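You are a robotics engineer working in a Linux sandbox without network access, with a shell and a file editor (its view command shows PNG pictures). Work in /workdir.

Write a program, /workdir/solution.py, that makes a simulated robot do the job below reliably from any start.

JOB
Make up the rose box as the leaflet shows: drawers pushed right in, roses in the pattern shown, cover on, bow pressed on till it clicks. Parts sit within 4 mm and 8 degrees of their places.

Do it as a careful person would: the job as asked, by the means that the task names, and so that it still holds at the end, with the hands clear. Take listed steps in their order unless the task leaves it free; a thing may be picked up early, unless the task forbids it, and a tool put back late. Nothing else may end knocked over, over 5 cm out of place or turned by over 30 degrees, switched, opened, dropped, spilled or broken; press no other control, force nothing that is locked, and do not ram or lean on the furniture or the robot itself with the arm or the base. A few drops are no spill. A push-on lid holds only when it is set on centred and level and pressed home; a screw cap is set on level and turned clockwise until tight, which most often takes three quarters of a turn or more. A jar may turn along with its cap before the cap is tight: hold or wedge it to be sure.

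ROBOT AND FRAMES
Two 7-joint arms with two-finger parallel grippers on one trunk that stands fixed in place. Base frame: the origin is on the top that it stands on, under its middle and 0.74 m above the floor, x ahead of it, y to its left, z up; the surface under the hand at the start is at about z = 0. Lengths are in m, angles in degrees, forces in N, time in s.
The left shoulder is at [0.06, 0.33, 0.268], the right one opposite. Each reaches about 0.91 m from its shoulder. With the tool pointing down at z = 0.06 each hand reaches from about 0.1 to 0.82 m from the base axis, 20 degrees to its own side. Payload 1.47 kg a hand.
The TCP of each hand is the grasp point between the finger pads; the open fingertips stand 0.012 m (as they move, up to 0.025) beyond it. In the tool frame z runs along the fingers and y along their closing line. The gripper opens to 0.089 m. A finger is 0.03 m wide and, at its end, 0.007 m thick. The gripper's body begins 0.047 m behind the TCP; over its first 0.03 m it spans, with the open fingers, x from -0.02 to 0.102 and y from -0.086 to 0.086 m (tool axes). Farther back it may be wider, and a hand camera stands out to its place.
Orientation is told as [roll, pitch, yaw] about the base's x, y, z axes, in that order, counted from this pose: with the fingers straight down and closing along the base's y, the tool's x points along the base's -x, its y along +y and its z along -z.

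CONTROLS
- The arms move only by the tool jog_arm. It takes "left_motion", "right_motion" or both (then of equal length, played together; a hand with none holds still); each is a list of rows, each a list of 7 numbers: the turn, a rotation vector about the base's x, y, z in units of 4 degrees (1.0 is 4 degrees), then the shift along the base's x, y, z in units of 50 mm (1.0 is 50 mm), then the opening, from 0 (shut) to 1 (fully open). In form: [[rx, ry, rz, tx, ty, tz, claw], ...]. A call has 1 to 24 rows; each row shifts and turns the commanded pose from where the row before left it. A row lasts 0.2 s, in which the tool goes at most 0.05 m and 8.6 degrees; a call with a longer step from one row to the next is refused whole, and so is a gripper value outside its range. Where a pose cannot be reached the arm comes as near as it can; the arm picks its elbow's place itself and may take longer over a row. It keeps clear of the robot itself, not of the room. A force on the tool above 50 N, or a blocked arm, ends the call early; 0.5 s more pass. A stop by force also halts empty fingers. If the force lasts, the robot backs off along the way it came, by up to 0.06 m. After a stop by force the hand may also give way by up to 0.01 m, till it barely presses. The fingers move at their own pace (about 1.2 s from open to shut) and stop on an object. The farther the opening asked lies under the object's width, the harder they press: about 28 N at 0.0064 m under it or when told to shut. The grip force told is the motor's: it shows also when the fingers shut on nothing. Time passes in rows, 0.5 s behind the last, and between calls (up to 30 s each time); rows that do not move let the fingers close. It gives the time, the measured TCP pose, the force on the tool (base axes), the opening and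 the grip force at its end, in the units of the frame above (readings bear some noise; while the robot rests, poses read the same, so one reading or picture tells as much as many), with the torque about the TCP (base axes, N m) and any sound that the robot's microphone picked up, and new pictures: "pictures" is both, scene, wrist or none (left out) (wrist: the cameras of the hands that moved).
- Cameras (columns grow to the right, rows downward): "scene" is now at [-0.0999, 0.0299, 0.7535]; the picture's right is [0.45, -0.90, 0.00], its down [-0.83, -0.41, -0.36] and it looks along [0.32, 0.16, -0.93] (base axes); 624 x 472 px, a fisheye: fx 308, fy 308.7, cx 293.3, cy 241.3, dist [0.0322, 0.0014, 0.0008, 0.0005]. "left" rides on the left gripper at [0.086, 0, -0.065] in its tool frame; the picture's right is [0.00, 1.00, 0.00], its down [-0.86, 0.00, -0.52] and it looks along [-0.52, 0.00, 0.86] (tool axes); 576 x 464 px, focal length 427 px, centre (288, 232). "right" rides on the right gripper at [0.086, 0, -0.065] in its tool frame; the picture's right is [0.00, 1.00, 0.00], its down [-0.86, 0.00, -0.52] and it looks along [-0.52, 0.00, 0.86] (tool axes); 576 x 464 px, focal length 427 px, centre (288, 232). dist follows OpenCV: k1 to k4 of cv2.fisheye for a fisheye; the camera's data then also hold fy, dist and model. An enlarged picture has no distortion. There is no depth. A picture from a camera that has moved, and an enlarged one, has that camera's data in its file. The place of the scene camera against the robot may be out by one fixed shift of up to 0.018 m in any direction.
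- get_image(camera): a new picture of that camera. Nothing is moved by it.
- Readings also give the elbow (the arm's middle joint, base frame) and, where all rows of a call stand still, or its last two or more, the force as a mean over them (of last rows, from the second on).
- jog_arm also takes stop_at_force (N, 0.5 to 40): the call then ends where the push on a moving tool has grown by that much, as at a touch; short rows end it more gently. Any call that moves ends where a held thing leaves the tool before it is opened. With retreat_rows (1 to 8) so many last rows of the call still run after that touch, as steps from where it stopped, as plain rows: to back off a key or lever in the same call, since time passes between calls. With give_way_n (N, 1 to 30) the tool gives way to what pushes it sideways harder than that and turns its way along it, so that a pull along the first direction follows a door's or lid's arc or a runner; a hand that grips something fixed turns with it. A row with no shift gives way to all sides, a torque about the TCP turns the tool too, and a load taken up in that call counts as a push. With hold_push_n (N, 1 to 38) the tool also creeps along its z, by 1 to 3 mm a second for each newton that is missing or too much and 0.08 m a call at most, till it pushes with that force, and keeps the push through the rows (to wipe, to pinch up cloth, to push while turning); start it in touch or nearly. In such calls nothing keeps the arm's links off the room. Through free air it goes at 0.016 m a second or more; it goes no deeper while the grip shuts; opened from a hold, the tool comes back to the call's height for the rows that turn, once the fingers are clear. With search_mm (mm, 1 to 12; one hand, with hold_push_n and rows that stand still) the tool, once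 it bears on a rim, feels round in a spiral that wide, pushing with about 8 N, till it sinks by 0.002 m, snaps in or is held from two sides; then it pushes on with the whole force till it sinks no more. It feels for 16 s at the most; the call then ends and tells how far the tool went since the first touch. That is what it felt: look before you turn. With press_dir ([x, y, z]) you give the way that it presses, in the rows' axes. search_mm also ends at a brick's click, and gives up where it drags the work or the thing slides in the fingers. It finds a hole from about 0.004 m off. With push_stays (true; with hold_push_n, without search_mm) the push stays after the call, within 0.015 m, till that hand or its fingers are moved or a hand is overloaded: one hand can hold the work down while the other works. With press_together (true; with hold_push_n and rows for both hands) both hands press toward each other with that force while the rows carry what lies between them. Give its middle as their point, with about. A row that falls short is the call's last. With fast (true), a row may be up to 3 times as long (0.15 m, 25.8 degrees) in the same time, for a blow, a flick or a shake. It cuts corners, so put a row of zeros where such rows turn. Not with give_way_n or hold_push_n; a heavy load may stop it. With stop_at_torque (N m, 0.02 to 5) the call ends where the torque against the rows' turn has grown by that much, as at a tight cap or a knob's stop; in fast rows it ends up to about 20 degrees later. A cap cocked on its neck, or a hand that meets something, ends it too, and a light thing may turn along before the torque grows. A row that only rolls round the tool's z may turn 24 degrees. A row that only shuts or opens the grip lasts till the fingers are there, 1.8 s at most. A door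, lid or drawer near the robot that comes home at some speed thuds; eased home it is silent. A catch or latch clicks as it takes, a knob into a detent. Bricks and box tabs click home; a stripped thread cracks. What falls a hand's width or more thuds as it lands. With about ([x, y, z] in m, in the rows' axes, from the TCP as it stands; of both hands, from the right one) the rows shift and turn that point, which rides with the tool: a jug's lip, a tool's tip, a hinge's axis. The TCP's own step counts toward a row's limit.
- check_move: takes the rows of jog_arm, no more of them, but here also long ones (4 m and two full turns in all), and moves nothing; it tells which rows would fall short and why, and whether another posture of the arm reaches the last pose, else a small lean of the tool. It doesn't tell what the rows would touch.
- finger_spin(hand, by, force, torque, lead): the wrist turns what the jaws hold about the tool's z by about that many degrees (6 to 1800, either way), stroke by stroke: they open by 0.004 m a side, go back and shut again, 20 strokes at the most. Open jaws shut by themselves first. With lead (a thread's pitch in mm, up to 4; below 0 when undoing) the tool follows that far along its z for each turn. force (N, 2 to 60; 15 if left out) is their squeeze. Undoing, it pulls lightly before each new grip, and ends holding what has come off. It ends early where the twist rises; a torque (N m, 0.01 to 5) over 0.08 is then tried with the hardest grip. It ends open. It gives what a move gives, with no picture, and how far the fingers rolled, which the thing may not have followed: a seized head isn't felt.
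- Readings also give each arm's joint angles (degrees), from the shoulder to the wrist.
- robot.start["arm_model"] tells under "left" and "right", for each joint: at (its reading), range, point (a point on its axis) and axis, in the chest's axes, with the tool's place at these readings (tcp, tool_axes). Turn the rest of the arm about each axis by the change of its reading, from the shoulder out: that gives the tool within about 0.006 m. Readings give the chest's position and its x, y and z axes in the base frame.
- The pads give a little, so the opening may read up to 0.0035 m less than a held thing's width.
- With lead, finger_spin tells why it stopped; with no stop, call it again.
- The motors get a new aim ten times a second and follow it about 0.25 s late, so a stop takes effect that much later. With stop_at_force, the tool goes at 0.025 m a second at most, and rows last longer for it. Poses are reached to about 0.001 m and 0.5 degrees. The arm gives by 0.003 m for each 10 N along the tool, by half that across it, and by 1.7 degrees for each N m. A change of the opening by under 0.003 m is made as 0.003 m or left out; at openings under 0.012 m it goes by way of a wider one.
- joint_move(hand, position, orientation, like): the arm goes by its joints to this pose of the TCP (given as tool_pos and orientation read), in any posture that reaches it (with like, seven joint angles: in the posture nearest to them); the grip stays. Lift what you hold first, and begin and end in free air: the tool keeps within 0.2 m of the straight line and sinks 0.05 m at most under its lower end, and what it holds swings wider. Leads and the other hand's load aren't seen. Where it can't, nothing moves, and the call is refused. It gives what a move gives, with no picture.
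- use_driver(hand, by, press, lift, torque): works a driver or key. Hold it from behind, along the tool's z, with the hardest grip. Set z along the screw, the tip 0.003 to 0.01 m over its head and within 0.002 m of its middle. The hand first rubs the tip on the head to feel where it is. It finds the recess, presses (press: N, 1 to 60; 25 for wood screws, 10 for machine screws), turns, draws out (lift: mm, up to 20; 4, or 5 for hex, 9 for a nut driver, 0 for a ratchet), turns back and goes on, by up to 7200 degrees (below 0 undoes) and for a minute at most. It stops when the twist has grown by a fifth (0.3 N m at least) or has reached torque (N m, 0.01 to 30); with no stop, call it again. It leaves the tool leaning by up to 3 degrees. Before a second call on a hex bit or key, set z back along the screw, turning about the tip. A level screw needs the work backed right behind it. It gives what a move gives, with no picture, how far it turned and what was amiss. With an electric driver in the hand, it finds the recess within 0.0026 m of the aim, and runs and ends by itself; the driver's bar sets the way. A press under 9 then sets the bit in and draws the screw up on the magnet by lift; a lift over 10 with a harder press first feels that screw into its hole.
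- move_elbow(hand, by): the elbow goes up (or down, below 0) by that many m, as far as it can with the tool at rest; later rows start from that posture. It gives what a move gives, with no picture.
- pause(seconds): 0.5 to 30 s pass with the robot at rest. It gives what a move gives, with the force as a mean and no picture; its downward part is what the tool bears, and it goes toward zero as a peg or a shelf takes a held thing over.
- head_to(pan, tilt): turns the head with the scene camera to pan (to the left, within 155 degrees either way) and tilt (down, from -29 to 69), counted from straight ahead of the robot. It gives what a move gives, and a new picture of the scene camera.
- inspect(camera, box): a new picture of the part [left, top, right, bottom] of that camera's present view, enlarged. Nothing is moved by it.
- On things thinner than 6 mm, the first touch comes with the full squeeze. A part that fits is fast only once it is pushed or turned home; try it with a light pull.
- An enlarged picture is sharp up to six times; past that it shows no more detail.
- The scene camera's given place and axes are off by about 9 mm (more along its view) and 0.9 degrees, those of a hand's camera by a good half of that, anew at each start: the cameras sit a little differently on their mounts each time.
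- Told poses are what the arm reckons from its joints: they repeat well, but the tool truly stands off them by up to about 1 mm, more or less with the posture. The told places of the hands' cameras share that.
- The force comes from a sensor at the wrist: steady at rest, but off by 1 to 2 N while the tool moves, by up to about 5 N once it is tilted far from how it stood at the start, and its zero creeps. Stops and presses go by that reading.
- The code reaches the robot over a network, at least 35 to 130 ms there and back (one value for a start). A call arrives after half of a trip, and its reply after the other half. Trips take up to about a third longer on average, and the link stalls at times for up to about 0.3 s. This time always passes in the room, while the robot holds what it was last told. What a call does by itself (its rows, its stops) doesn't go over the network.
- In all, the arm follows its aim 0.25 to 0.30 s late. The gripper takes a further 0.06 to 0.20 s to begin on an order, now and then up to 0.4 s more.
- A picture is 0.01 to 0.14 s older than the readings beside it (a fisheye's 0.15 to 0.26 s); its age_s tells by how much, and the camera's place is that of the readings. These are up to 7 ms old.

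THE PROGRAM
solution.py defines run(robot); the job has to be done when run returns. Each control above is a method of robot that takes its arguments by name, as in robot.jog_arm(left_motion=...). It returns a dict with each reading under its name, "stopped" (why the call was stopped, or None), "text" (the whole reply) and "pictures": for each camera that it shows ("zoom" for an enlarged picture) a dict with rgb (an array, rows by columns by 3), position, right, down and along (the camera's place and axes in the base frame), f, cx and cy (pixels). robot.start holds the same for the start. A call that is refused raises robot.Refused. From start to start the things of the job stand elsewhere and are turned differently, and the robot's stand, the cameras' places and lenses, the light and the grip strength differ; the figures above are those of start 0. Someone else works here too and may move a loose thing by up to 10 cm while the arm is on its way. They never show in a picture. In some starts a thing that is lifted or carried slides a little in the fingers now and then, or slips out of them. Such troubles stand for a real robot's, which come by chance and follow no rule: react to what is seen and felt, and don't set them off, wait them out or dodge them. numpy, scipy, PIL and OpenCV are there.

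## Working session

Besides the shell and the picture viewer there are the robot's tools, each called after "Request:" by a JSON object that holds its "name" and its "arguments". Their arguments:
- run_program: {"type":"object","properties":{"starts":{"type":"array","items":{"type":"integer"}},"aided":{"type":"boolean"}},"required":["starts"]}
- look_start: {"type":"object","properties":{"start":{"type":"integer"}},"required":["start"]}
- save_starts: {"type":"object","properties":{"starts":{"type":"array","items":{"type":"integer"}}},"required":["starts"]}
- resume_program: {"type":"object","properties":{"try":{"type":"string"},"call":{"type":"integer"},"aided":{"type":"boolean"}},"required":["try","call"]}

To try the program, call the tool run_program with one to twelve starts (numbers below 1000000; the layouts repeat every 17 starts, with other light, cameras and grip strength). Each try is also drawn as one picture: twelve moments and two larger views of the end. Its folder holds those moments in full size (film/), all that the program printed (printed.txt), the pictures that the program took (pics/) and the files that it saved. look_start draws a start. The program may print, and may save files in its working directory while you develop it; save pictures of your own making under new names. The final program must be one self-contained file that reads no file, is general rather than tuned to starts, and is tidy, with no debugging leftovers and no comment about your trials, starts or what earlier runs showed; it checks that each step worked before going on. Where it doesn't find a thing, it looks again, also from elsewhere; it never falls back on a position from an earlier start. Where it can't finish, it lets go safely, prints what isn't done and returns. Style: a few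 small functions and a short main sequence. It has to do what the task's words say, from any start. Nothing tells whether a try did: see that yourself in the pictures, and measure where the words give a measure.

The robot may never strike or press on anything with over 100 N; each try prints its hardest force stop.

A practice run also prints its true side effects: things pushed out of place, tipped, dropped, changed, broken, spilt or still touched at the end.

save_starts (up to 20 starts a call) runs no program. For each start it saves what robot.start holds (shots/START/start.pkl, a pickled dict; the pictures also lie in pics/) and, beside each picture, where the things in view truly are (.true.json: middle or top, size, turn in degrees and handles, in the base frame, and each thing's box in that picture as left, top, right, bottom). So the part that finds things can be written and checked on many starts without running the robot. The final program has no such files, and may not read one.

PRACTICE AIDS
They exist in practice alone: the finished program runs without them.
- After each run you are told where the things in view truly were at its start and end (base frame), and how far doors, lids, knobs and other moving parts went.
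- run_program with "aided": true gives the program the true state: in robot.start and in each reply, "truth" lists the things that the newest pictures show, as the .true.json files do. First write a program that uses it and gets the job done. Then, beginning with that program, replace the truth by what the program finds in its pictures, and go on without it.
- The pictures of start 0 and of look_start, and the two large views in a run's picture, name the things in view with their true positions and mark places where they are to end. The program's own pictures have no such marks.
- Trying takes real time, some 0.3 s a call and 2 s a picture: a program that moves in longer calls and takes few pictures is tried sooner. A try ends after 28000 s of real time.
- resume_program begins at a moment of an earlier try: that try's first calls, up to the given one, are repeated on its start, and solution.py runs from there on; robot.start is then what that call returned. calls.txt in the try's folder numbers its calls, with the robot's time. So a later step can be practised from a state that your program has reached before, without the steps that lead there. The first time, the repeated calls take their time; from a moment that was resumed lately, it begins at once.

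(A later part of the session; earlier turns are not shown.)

```bash
cd /workdir && ls -la . src dev runs | head -120 && cat src/00_head.py src/10_geometry.py
```

```text
.:
total 60
drwxr-xr-x  9 agent agent  4096 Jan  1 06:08 .
drwxr-xr-x 22 root  root   4096 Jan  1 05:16 ..
drwxr-xr-x  2 agent agent  4096 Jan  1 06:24 dev
drwxr-xr-x  2 agent agent  4096 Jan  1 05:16 pics
drwxr-xr-x 31 agent agent  4096 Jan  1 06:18 runs
drwxr-xr-x 19 agent agent  4096 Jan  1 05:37 shots
-rw-r--r--  1 agent agent 22312 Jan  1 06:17 solution.py
drwxr-xr-x  2 agent agent  4096 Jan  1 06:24 src
drwxr-xr-x  3 agent agent  4096 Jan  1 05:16 start0
drwxr-xr-x  2 agent agent  4096 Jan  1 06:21 tmp

dev:
total 112
drwxr-xr-x 2 agent agent 4096 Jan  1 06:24 .
drwxr-xr-x 9 agent agent 4096 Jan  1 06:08 ..
-rw-r--r-- 1 agent agent 2379 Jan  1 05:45 cal0.py
-rw-r--r-- 1 agent agent 1463 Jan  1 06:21 col.py
-rw-r--r-- 1 agent agent  902 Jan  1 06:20 data.py
-rw-r--r-- 1 agent agent 1134 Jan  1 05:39 e1.py
-rw-r--r-- 1 agent agent  322 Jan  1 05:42 e2.py
-rw-r--r-- 1 agent agent 1132 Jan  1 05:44 e3.py
-rw-r--r-- 1 agent agent 1342 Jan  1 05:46 e4.py
-rw-r--r-- 1 agent agent 1599 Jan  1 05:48 e5.py
-rw-r--r-- 1 agent agent 2050 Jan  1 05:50 e6.py
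-rw-r--r-- 1 agent agent 1985 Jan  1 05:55 e7.py
-rw-r--r-- 1 agent agent 1668 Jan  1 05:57 e8.py
-rw-r--r-- 1 agent agent 1313 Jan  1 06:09 e9.py
-rw-r--r-- 1 agent agent 2801 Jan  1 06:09 k.py
-rw-r--r-- 1 agent agent  695 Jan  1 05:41 kin0.py
-rw-r--r-- 1 agent agent 2868 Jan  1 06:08 kin1.py
-rw-r--r-- 1 agent agent 2109 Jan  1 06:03 lay.py
-rw-r--r-- 1 agent agent  391 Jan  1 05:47 lm.py
-rw-r--r-- 1 agent agent 1441 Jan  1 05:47 meas0.py
-rw-r--r-- 1 agent agent  884 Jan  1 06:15 mock.py
-rw-r--r-- 1 agent agent  816 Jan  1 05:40 mont.py
-rw-r--r-- 1 agent agent 1297 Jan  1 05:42 ortho.py
-rw-r--r-- 1 agent agent 1399 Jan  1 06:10 ov.py
-rw-r--r-- 1 agent agent 3401 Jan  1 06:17 s1.py
-rw-r--r-- 1 agent agent 1877 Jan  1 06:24 v1.py
-rw-r--r-- 1 agent agent 5829 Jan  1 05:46 xlib.py

runs:
total 124
drwxr-xr-x 31 agent agent 4096 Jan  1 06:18 .
drwxr-xr-x  9 agent agent 4096 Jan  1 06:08 ..
drwxr-xr-x  4 agent agent 4096 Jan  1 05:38 002_start0
drwxr-xr-x  4 agent agent 4096 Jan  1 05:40 003_start0
drwxr-xr-x  4 agent agent 4096 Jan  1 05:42 004_start16
drwxr-xr-x  4 agent agent 4096 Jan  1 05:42 004_start6
drwxr-xr-x  4 agent agent 4096 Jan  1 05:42 004_start8
drwxr-xr-x  4 agent agent 4096 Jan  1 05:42 004_start9
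drwxr-xr-x  4 agent agent 4096 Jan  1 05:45 005_start2
drwxr-xr-x  4 agent agent 4096 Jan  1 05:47 006_start2
drwxr-xr-x  4 agent agent 4096 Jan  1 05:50 007_start2
drwxr-xr-x  4 agent agent 4096 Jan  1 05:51 008_start2
drwxr-xr-x  4 agent agent 4096 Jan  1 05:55 009_start3
drwxr-xr-x  4 agent agent 4096 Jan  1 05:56 010_start3
drwxr-xr-x  4 agent agent 4096 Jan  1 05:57 011_start3
drwxr-xr-x  4 agent agent 4096 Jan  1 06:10 012_start2
drwxr-xr-x  4 agent agent 4096 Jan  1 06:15 013_start6
drwxr-xr-x  4 agent agent 4096 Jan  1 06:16 014_start6
drwxr-xr-x  4 agent agent 4096 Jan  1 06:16 014_start8
drwxr-xr-x  4 agent agent 4096 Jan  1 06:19 015_start0
drwxr-xr-x  4 agent agent 4096 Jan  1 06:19 015_start1
drwxr-xr-x  4 agent agent 4096 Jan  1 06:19 015_start10
drwxr-xr-x  4 agent agent 4096 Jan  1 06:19 015_start12
drwxr-xr-x  4 agent agent 4096 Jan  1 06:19 015_start13
drwxr-xr-x  4 agent agent 4096 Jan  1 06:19 015_start15
drwxr-xr-x  4 agent agent 4096 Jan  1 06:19 015_start16
drwxr-xr-x  4 agent agent 4096 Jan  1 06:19 015_start4
drwxr-xr-x  4 agent agent 4096 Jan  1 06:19 015_start5
drwxr-xr-x  4 agent agent 4096 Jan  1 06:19 015_start6
drwxr-xr-x  4 agent agent 4096 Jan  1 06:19 015_start7
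drwxr-xr-x  4 agent agent 4096 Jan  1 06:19 015_start9

src:
total 52
drwxr-xr-x 2 agent agent 4096 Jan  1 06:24 .
drwxr-xr-x 9 agent agent 4096 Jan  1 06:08 ..
-rw-r--r-- 1 agent agent 1713 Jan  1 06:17 00_head.py
-rw-r--r-- 1 agent agent 6075 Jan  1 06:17 10_geometry.py
-rw-r--r-- 1 agent agent 5916 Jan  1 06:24 15_camera.py
-rw-r--r-- 1 agent agent 9973 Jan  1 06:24 16_things.py
-rw-r--r-- 1 agent agent 9256 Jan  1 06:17 20_arm.py
"""Make up the rose box: drawers in, roses in the leaflet's pattern, cover on, bow clicked on.

Lengths are in metres and angles in degrees. A thing's yaw turns its own axes about the base's z;
the box has its long side along its own x and its drawer slots toward its own -y.
"""
from dataclasses import dataclass, field, replace
from itertools import product

import cv2
import numpy as np
from scipy import ndimage, optimize
from scipy.spatial.transform import Rotation

# The leaflet's pattern from above, back row first, with the drawers toward the viewer.
PATTERN = [["red", "white", "purple", "red"],
           ["white", "purple", "red", "white"],
           ["purple", "red", "white", "purple"]]

# The parts.
BOX_HALF, FOAM_HALF, RIM_Z, FOAM_Z = np.array([0.106, 0.081]), np.array([0.102, 0.077]), 0.064, 0.074
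HOLES = np.array([[x, y, FOAM_Z] for y in (0.05, 0, -0.05) for x in (-0.075, -0.025, 0.025, 0.075)])
SLOTS_X = (-0.05, 0.05)
DRAWER_HALF, DRAWER_Z, KNOB = np.array([0.028, 0.05]), 0.029, 0.013
HEAD_RADIUS, HEAD_TO_TOP, HEAD_TO_TIP = 0.02, 0.0165, 0.046
COVER_Z, PEG_Z, BOW_RADIUS, BOW_Z = 0.05, 0.074, 0.036, 0.03

# The robot.
SHOULDER = {"left": np.array([0.06, 0.33, 0.268]), "right": np.array([0.06, -0.33, 0.268])}
JOINT_SIGN = {"left": np.array([-1, 1, -1, 1, -1, 1, -1]), "right": np.ones(7)}
JOINT_RANGE = np.array([[-160, -110, -110, 3, -160, -88, -170], [160, 112, 110, 177, 160, 170, 170]])
UPPER_ARM, FOREARM = np.array([0.0525, 0, 0.293]), np.array([-0.0775, 0, 0.3425])
WRIST = np.array([-0.076, 0, 0.2468])
CAMERA_PLACE, CAMERA_TILT = np.array([0.086, 0, -0.065]), 31.0
FULL_GAP = 0.0888
UP = np.array([0, 0, 1.0])


class Trouble(Exception):
    """A step did not work out."""


# ---------------------------------------------------------------- geometry

def norm(v):
    return np.linalg.norm(v, axis=-1)


def unit(v):
    return v / np.maximum(norm(v), 1e-12)[..., None]


def wrap(angle, period=360):
    return (angle + period / 2) % period - period / 2


def heading(v):
    return np.degrees(np.arctan2(v[1], v[0]))


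def at_height(point, z):
    return np.array([point[0], point[1], z])


def turn(axes, *angles):
    """Rotation matrices from Euler angles, each a number or an array."""
    angles = np.stack(np.broadcast_arrays(*angles), -1)
    matrices = Rotation.from_euler(axes, angles.reshape(-1, len(axes)), degrees=True).as_matrix()
    return matrices.reshape(angles.shape[:-1] + (3, 3))


def tool_axes(yaw, lean=0.0):
    """Fingers down, camera opposite to yaw; a positive lean moves the hand's body toward yaw."""
    return turn("ZY", yaw, lean) @ np.diag([-1.0, 1, -1])


def lattice(half, step):
    """Points that fill a rectangle round the origin, its edges included."""
    xs, ys = (np.linspace(-h, h, int(np.ceil(2 * h / step)) + 1) for h in half)
    return np.array([[x, y, 0] for x in xs for y in ys])


def forward(side, joints):
    """Elbow, wrist, TCP and tool axes for rows of joint angles."""
    q = np.atleast_2d(joints) * JOINT_SIGN[side]
    upper = turn("ZYZ", *q[:, :3].T)
    fore = upper @ turn("Y", q[:, 3])
    last = fore @ turn("ZY", *q[:, 4:6].T)
    elbow = SHOULDER[side] + upper @ UPPER_ARM
    wrist = elbow + fore @ FOREARM
    return elbow, wrist, wrist + last @ WRIST, last @ turn("Z", q[:, 6] + 180)


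def inverse(side, pos, axes):
    """Rows of joint angles that reach a pose: closed form, for each of many angles of the last joint."""
    roll = np.repeat(np.arange(-170, 171, 2.0), 2)
    last = axes @ turn("Z", 180 - roll)
    span = pos - last @ WRIST - SHOULDER[side]
    bend = (norm(span) ** 2 - norm(UPPER_ARM) ** 2 - norm(FOREARM) ** 2) / (2 * norm(UPPER_ARM) * norm(FOREARM))
    elbow = np.degrees(np.arccos(bend.clip(-1, 1)) + np.arctan2(*UPPER_ARM[::2]) - np.arctan2(*FOREARM[::2]))
    slant = np.degrees(np.arctan2(*(UPPER_ARM + turn("Y", elbow) @ FOREARM).T[::2]))
    along, hinge = unit(span), last[:, :, 1]
    share = (along * hinge).sum(1)
    across = hinge - share[:, None] * along
    cos = -share / np.tan(np.radians(elbow - slant)) / np.maximum(norm(across), 1e-9)
    sin = np.resize([1, -1], len(roll)) * np.sqrt((1 - cos ** 2).clip(0))
    inward = unit(cos[:, None] * unit(across) + sin[:, None] * np.cross(along, unit(across)))
    upper = np.stack([inward, np.cross(along, inward), along], -1) @ turn("Y", -slant)
    rest = (upper @ turn("Y", elbow)).transpose(0, 2, 1) @ last
    q = np.degrees([np.arctan2(upper[:, 1, 2], upper[:, 0, 2]), np.arccos(upper[:, 2, 2].clip(-1, 1)),
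                    np.arctan2(upper[:, 2, 1], -upper[:, 2, 0]), np.radians(elbow),
                    np.arctan2(-rest[:, 0, 1], rest[:, 1, 1]), np.arctan2(-rest[:, 2, 0], rest[:, 2, 2]),
                    np.radians(roll)]).T[(abs(bend) < 1) & (abs(cos) < 1)]
    q = wrap(np.r_[q, q * [1, -1, 1, 1, 1, 1, 1] + [180, 0, 180, 0, 0, 0, 0]] * JOINT_SIGN[side])
    return q[((q > JOINT_RANGE[0]) & (q < JOINT_RANGE[1])).all(1)]


def finger_reach(gap):
    """How far the fingertips stand beyond the TCP."""
    return np.sqrt(0.055 ** 2 - (gap / 2 - 0.009) ** 2) - 0.03


def hand_balls(gap):
    """The hand as balls (x, y, z, radius) in its tool axes."""
    tip = finger_reach(gap)
    balls = [(0, 0, -0.068, 0.021), (-0.038, 0, -0.1, 0.024), (0.06, 0, -0.11, 0.012),
             (0, 0, -0.175, 0.044), (0, 0, -0.25, 0.055)]
    for s in (-1, 1):
        balls += [(x, s * (gap / 2 + 0.003), tip - 0.003, 0.003) for x in (-0.012, 0, 0.012)]
        balls += [(x, s * (gap / 2 + 0.006), tip - 0.022, 0.006) for x in (-0.009, 0.009)]
        balls += [(0, s * (gap / 2 + 0.012), tip - 0.048, 0.015), (0, s * (gap / 2 + 0.03), -0.055, 0.017),
                  (0, s * 0.03, -0.068, 0.021), (0, s * 0.018, -0.115, 0.038), (0.092, s * 0.008, -0.085, 0.02)]
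    return np.array(balls)


def placed(balls, pos, axes):
    """Balls given in tool axes, in the base frame (for one pose or for rows of poses)."""
    centres = np.expand_dims(pos, -2) + balls[:, :3] @ np.swapaxes(axes, -1, -2)
    return np.concatenate([centres, np.broadcast_to(balls[:, 3:], centres.shape[:-1] + (1,))], -1)


def arm_balls(side, joints):
    """Upper arm (first three), forearm and wrist as balls, for rows of joint angles."""
    elbow, wrist = forward(side, joints)[:2]
    shoulder = np.broadcast_to(SHOULDER[side], elbow.shape)
    chain = [(shoulder, 0.075), ((shoulder + elbow) / 2, 0.07), (elbow, 0.085),
             (0.65 * elbow + 0.35 * wrist, 0.06), (0.3 * elbow + 0.7 * wrist, 0.055), (wrist, 0.07)]
    return np.stack([np.c_[centre, np.full(len(elbow), radius)] for centre, radius in chain], 1)


def ball_gaps(a, b):
    """Least distance between two sets of balls (the leading axes broadcast)."""
    a, b = a[..., :, None, :], b[..., None, :, :]
    return (norm(a[..., :3] - b[..., :3]) - a[..., 3] - b[..., 3]).min((-1, -2))


@dataclass(eq=False)
class Block:
    """A solid: a cuboid with half sizes, grown by a radius."""
    centre: np.ndarray
    half: tuple
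    axes: np.ndarray = field(default_factory=lambda: np.eye(3))
    radius: float = 0.0

    def distance(self, points):
        out = abs((points - self.centre) @ self.axes) - self.half
        return norm(out.clip(0)) + out.max(-1).clip(None, 0) - self.radius


def clearance(balls, solids):
    """Distance of each ball to the nearest of the solids."""
    gaps = [solid.distance(balls[..., :3]) for solid in solids]
    return np.min(gaps + [np.ones(balls.shape[:-1])], axis=0) - balls[..., 3]


STAND = [Block(np.array([0, 0, 0.4]), (0.015, 0.015, 0.4), radius=0.015),
         Block(np.array([0.01, 0, 0.03]), (0.055, 0.05, 0.03)),
         Block(np.array([0.03, 0, 0.12]), (0.05, 0.03, 0.06))]
STAND += [Block(at_height(shoulder, 0.12), (0, 0, 0.15), radius=0.068) for shoulder in SHOULDER.values()]
```

```bash
cd /workdir && cat src/15_camera.py src/16_things.py
```

```text
# ---------------------------------------------------------------- pictures

def ramp(value, none, full):
    return ((value - none) / (full - none)).clip(0, 1)


# How much a pixel looks like something, from its log red/green (a), log blue/green (b) and lightness.
CHANNELS = {
    "light": lambda a, b, light: light,
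    "red": lambda a, b, light: ramp(a - abs(b), 0.35, 0.6),
    "purple": lambda a, b, light: ramp(b, 0.2, 0.4) * ramp(a, 0, 0.1) * ramp(light, 0.6, 0.45),
    "white": lambda a, b, light: ramp(np.hypot(a, 0.7 * b), 0.2, 0.12) * ramp(light, 0.8, 0.55) * ramp(light, 0.06, 0.12),
    "green": lambda a, b, light: ramp(-a - b, 0.45, 0.65) * ramp(-a, 0.1, 0.2),
    "foam": lambda a, b, light: ramp(-a - 0.5 * b, 0.05, 0.17) * ramp(light, 0.8, 0.6),
    "yellow": lambda a, b, light: ramp(-b, 0.5, 0.75) * ramp(a, -0.1, 0),
    "pink": lambda a, b, light: ramp(a, 0.12, 0.22) * ramp(b, 0, 0.08) * ramp(a - b, 0, 0.08) * ramp(light, 0.2, 0.3),
    "lilac": lambda a, b, light: ramp(b - a, 0, 0.08) * ramp(b, 0.1, 0.2) * ramp(light, 0.2, 0.3) * ramp(a, 0, 0.05),
    "copper": lambda a, b, light: ramp(a - b, 0, 0.4),
    "brown": lambda a, b, light: ramp(a - b, 0.3, 0.45) * ramp(-b, 0.12, 0.22),
    "wall": lambda a, b, light: ramp(a - b, 0.1, 0.22),
    "ink": lambda a, b, light: ramp(light, 0.8, 0.55),
}


def square(middle, count, step):
    """A level grid of points round the middle: rows go along x, columns along y."""
    offsets = np.arange(-count, count + 1) * step
    return middle + np.stack(np.broadcast_arrays(offsets[:, None], offsets[None], 0.0), -1)


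class Camera:
    """A camera with what has been learnt of it: how it sits on its mount, and its colour cast."""

    def __init__(self):
        self.mount = np.zeros(7)  # turn (radians) and shift in its own axes, share of focal length
        self.casts = []

    def white(self, rgb):
        """The table's colour in a picture: the bright part of it, with the cast of the first pictures."""
        pixels = rgb[::6, ::6].reshape(-1, 3)
        low, high = np.percentile(pixels[:, 1], [72, 94])
        bright = np.median(pixels[(pixels[:, 1] >= low) & (pixels[:, 1] <= high)], axis=0)
        self.casts.append(bright)
        usual = np.median(self.casts[:9], axis=0)
        return usual * max(bright[1] / usual[1], 0.85)


class View:
    """A picture, and the way between its pixels and the base frame."""

    def __init__(self, camera, picture):
        self.camera, self.picture = camera, picture
        rgb = cv2.GaussianBlur(np.asarray(picture["rgb"], np.float32), (0, 0), 0.8)
        rgb /= camera.white(rgb)
        red, green, blue = np.log(rgb + 0.04).transpose(2, 0, 1)
        self.colour = red - green, blue - green, rgb.mean(2)
        self.channels = {"seen": (np.asarray(picture["rgb"]).max(2) > 0).astype(np.float32)}
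        self.channels["seen"] = cv2.morphologyEx(self.channels["seen"], cv2.MORPH_CLOSE, np.ones((9, 9)))
        self.centre = np.array([picture["cx"], picture["cy"]])
        self.told_axes = np.array([picture["right"], picture["down"], picture["along"]], float).T

    eye = property(lambda self: self.picture["position"] + self.told_axes @ self.camera.mount[3:6])
    axes = property(lambda self: self.told_axes @ Rotation.from_rotvec(self.camera.mount[:3]).as_matrix())
    focal = property(lambda self: self.picture["f"] * (1 + self.camera.mount[6]))

    def pixels(self, points):
        local = (points - self.eye) @ self.axes
        return self.centre + self.focal * local[..., :2] / local[..., 2:].clip(1e-3)

    def rays(self, pixels):
        flat = (np.asarray(pixels, float) - self.centre) / self.focal
        return unit(np.concatenate([flat, np.ones_like(flat[..., :1])], -1) @ self.axes.T)

    def onto(self, points, z):
        """Where the points appear on a level plane."""
        return self.eye + (points - self.eye) * (z - self.eye[2]) / (points - self.eye)[..., 2:]

    def channel(self, name):
        if name not in self.channels:
            self.channels[name] = CHANNELS[name](*self.colour).astype(np.float32)
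        return self.channels[name]

    def sample(self, name, points):
        """A channel's values at a grid of points."""
        border = cv2.BORDER_CONSTANT if name == "seen" else cv2.BORDER_REPLICATE
        where = self.pixels(points).clip(-9, 9999).astype(np.float32)
        return cv2.remap(self.channel(name), where, None, cv2.INTER_LINEAR, borderMode=border)

    def outline(self, points):
        return cv2.convexHull(self.pixels(points).clip(-9999, 9999).astype(np.int32))

    def hide(self, balls):
        """Marks what lies behind the hull of some balls as not seen."""
        balls = balls[(balls[:, :3] - self.eye) @ self.axes[:, 2] > balls[:, 3]]
        if len(balls):
            rim = turn("Z", np.arange(0, 360, 30))[:, :, 0] @ self.axes.T
            points = balls[:, None, :3] + (1.15 * balls[:, None, 3:] + 0.002) * rim
            cv2.fillConvexPoly(self.channels["seen"], self.outline(points.reshape(-1, 3)), 0)


def flatten(pictures, step=0.0015):
    """Joins pictures that were taken from one place into one that looks straight down on the table."""
    grid = square(np.array([0.38, 0.22, 0]), int(0.82 / step), step)
    grid = grid[abs(grid[:, 0, 0] - 0.4) < 0.47]
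    rgb, nearest = np.zeros(grid.shape, np.uint8), np.ones(grid.shape[:2])
    for picture in pictures:
        view = View(Camera(), picture)
        pixels = view.pixels(grid).astype(np.float32)
        off = abs(2 * pixels / picture["rgb"].shape[1::-1] - 1).max(-1) + 0.01
        rgb[off < nearest] = cv2.remap(picture["rgb"], pixels, None, cv2.INTER_LINEAR)[off < nearest]
        nearest = np.minimum(nearest, off)
    row, column = (view.eye - grid[0, 0])[:2] / step
    return dict(rgb=rgb, position=view.eye, right=(0, 1, 0), down=(1, 0, 0), along=(0, 0, -1),
                f=view.eye[2] / step, cx=column, cy=row)


# ---------------------------------------------------------------- things and how they are found

def disc(x, y, *rings):
    """Points on level circles, each given as (radius, z)."""
    circle = turn("Z", np.arange(0, 360, 15))[:, :, 0]
    return np.concatenate([radius * circle + [x, y, z] for radius, z in rings])


def slab(x, y, half, *heights):
    return np.array([[x + sx * half[0], y + sy * half[1], z] for sx in (-1, 1) for sy in (-1, 1) for z in heights])


def rose_shape(colour):
    return [("green", disc(0, 0, (0.002, -HEAD_TO_TIP), (0.0033, -0.044), (0.0033, -0.019))),
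            ("green", disc(0, 0, (0.005, -0.02), (0.012, -0.016), (0.017, -0.009))),
            (colour, disc(0, 0, (0.0165, -0.009), (0.0198, 0), (0.0195, 0.008), (0.012, HEAD_TO_TOP)))]


COLOURS = ("red", "white", "purple")
SHEET = turn("Y", 30.5) @ np.array([[0, 0, 1], [0, 1, 0], [1, 0, 0]])  # from (up the sheet, to the left, 0)

# Each kind as convex parts with the channel that shows them, in the thing's own axes.
SHAPES = {
    "box": [("foam", slab(0, 0, FOAM_HALF, RIM_Z, FOAM_Z))],
    "drawer": [("pink", disc(0, -0.0222, (0.018, 0.025))), ("lilac", disc(0, 0.0222, (0.018, 0.025)))],
    "cover": [("copper", slab(s * 0.1035, 0, (0.0018, 0.08), COVER_Z)) for s in (-1, 1)]
             + [("copper", slab(0, s * 0.0785, (0.105, 0.0018), COVER_Z)) for s in (-1, 1)],
    "bow": [("yellow", disc(0, 0, (BOW_RADIUS, 0.001), (BOW_RADIUS - 0.002, 0.01)))],
    "rack": [("brown", slab(0, 0, (0.08, 0.109), 0, 0.034))],
    "leaflet": [("ink", part @ SHEET.T) for part in (
        slab(0.0425, -0.101, (0.0315, 0.041), 0), disc(0.048, 0.098, (0.036, 0)), disc(0.126, 0.147, (0.03, 0)),
        disc(0.125, 0.048, (0.028, 0)), slab(0.116, -0.052, (0.026, 0.049), 0))],
    **{colour: rose_shape(colour) for colour in COLOURS},
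}
YAWS = {"box": np.arange(-90, 90, 3), "cover": np.arange(-90, 90, 2), "rack": np.arange(-90, 90, 4),
        "drawer": np.arange(-180, 180, 10), "leaflet": np.arange(-20, 21, 4), "bow": [0]}


@dataclass(eq=False)
class Thing:
    """Something on the table. Its place is the middle of its foot, or of its head for a rose."""
    kind: str
    pos: np.ndarray
    axes: np.ndarray = field(default_factory=lambda: np.eye(3))
    score: float = 0.0

    yaw = property(lambda self: heading(self.axes[:, 0]))
    tilt = property(lambda self: np.degrees(np.arccos(self.axes[2, 2].clip(-1, 1))))

    def place(self, points):
        return self.pos + np.asarray(points) @ self.axes.T

    def local(self, points):
        return (points - self.pos) @ self.axes

    def solids(self):
        if self.kind == "leaflet":
            return [Block(self.place(SHEET @ [0.148, 0, 0]), (0.15, 0.207, 0.002), self.axes @ SHEET)]
        blocks = {  # middle, half sizes, radius
            "box": [((0, 0, 0), (*BOX_HALF, FOAM_Z), 0)],
            "drawer": [((0, 0, 0), (*DRAWER_HALF, DRAWER_Z), 0), ((0, -0.056, 0.015), (0, 0, 0), 0.007)],
            "cover": [((0, 0, 0), (*BOX_HALF, COVER_Z), 0), ((0, 0, 0), (0, 0, PEG_Z - 0.007), 0.007)],
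            "bow": [((0, 0, -0.02), (0, 0, 0), 0.043), ((0, 0, 0), (0, 0, 0.018), 0.012)],
            "rack": [((0, 0, 0), (0.08, 0.109, 0.034), 0)],
        }.get(self.kind, [((0, 0, 0), (0, 0, 0), HEAD_RADIUS), ((0, 0, -0.03), (0, 0, 0.013), 0.0035)])
        return [Block(self.place(middle), half, self.axes, radius) for middle, half, radius in blocks]


def edges(image):
    """Positive just inside the bright parts of an image, negative just outside."""
    return -cv2.Laplacian(cv2.GaussianBlur(image, (0, 0), 1.5), cv2.CV_32F)


def draw(view, thing, z, count, step):
    """How a thing would look on a level grid round it, for each of its channels."""
    parts = [(channel, thing.place(points)) for channel, points in SHAPES[thing.kind]]
    images = {channel: np.zeros((2 * (2 * count + 1),) * 2, np.uint8) for channel, _ in parts}
    for channel, points in sorted(parts, key=lambda part: part[1].mean(0) @ (view.eye - thing.pos)):
        cells = 2 * ((view.onto(points, z) - thing.pos)[:, 1::-1] / step + count) + 0.5
        hull = cv2.convexHull(np.round(16 * cells).astype(np.int32))
        for name, image in images.items():
            cv2.fillConvexPoly(image, hull, 255 * (name == channel), cv2.LINE_8, 4)
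    return {name: cv2.resize(image / np.float32(255), None, fx=0.5, fy=0.5, interpolation=cv2.INTER_AREA)
            for name, image in images.items()}


def search(views, guesses, reach, step, count=1, pull=0.0):
    """Slides the guesses for a thing over the views by up to reach, and gives the best matches.

    The guesses share their x and y. A match scores 1 if all its outline is there; pull is taken from
    the score of one that lies at the full reach.
    """
    first = guesses[0]
    points = np.concatenate([guess.place(points) for guess in guesses for _, points in SHAPES[first.kind]])
    z, span = points[:, 2].mean(), int(reach / step) + 1
    size = int(max(abs(view.onto(points, z) - first.pos)[:, :2].max() for view in views) / step) + 6
    grid = square(at_height(first.pos, z), span + size, step)
    seen = [cv2.erode(view.sample("seen", grid), np.ones((5, 5))) for view in views]
    maps = [{name: edges(view.sample(name, grid)) * mask for name, _ in SHAPES[first.kind]}
            for view, mask in zip(views, seen)]
    scores, weights = np.zeros((len(guesses), 2 * span + 1, 2 * span + 1), np.float32), np.zeros(len(guesses))
    for (i, guess), (view, shown) in product(enumerate(guesses), zip(views, maps)):
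        for name, image in draw(view, guess, z, size, step).items():
            scores[i] += cv2.matchTemplate(shown[name], image, cv2.TM_CCORR)
            weights[i] += (edges(image) * image).sum()
    shifts = square(np.zeros(3), span, step)
    scores /= np.sqrt(weights * weights.mean())[:, None, None].astype(np.float32)
    best = scores.max(0) - pull * norm(shifts) / reach
    matches = []
    for _ in range(count):
        row, column = np.array(np.unravel_index(best[1:-1, 1:-1].argmax(), (2 * span - 1,) * 2)) + 1
        i = scores[:, row, column].argmax()
        between = [np.clip((high - low) / max(2 * (2 * middle - low - high), 1e-6), -0.5, 0.5) for low, middle, high in
                   (scores[i, row - 1:row + 2, column], scores[i, row, column - 1:column + 2])]
        matches.append(replace(guesses[i], pos=guesses[i].pos + shifts[row, column] + step * np.r_[between, 0],
                               score=float(scores[i, row, column] * np.sqrt(weights.mean() / weights[i]))))
        best[norm(shifts - shifts[row, column]) < 0.03] = -1
    return matches


def turned(thing, angles):
    return [replace(thing, axes=turn("Z", angle) @ thing.axes) for angle in angles]


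def refine(view, thing):
    """A thing's place and yaw, from a guess that is within about 0.015 m and 5 degrees."""
    spread = {"bow": 0, "drawer": 3}.get(thing.kind, 1)
    for reach, step, angle in ((0.02, 0.002, 1), (0.004, 0.0008, 0.2)):
        thing = search([view], turned(thing, np.unique(np.arange(-6, 7) * angle * spread)), reach, step)[0]
    return thing


def find(view, kind, middle, reach, count=1):
    """The best matches for things of a kind anywhere within reach of a place."""
    guesses = turned(Thing(kind, middle), YAWS[kind])
    return [refine(view, match) for match in search([view], guesses, reach, 0.003, count)]


def rose_guesses(colour, place, floor, tilts=(80, 135, 180), headings=range(0, 360, 20)):
    """A rose at a place, standing or tipped with its head toward each of the headings."""
    guesses = [Thing(colour, at_height(place, floor + 0.019), turn("ZY", way, tilt))
               for tilt in tilts for way in (headings if tilt < 180 else [0])]
    return guesses


def find_holes(view, box):
    """The holes of the foam that show empty, as {number: place}."""
    found = {}
    for number, hole in enumerate(box.place(HOLES)):
        grid = square(hole - 0.0015 * UP, 44, 0.0005)
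        light = view.sample("light", grid)
        foam = view.sample("foam", grid) * view.sample("seen", grid) > 0.5
        if foam.mean() < 0.25:
            continue
        labels, count = ndimage.label(light < 0.55 * np.median(light[foam]))
        for blob in (labels == label for label in range(1, count + 1)):
            if not 130 < blob.sum() < 480:
                continue
            middle = grid[blob].mean(0)
            away = norm(grid - middle)
            ring = (away > 0.0065) & (away < 0.008)
            if norm(middle - hole) < 0.014 and away[blob].max() < 0.0068 and foam[ring].mean() > 0.7:
                found[number] = middle
    return found


def fit_to_holes(box, holes):
    """The box moved onto its holes as found; they set its yaw too where they lie far enough apart."""
    model, found = box.place(HOLES[list(holes)]), np.array(list(holes.values()))
    a, b = (points[:, 0] - points[:, 0].mean() + 1j * (points[:, 1] - points[:, 1].mean()) for points in (model, found))
    box = turned(box, [np.angle((b * a.conj()).sum(), deg=True) if abs(a).max() > 0.04 else 0])[0]
    return replace(box, pos=box.pos + at_height((found - box.place(HOLES[list(holes)])).mean(0), 0))


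def calibrate(camera, sightings, box):
    """Sets the camera's mount so that its sightings (view, hole numbers, pixels) agree; gives the box."""
    def posed(x):
        return replace(box, pos=box.pos + at_height(x[7:9], 0), axes=turn("Z", x[9]) @ box.axes)

    def errors(x):
        camera.mount = x[:7]
        misses = [(view.pixels(posed(x).place(HOLES[numbers] - 0.0015 * UP)) - pixels).ravel()
                  for view, numbers, pixels in sightings]
        return np.concatenate(misses + [0.4 * x[:7] / np.repeat([0.01, 0.005, 0.006], [3, 3, 1])])

    fit = optimize.least_squares(errors, np.r_[camera.mount, 0, 0, 0], loss="soft_l1",
                                 x_scale=np.repeat([0.01, 0.005, 1], [3, 6, 1]))
    camera.mount = fit.x[:7]
    return posed(fit.x)
```

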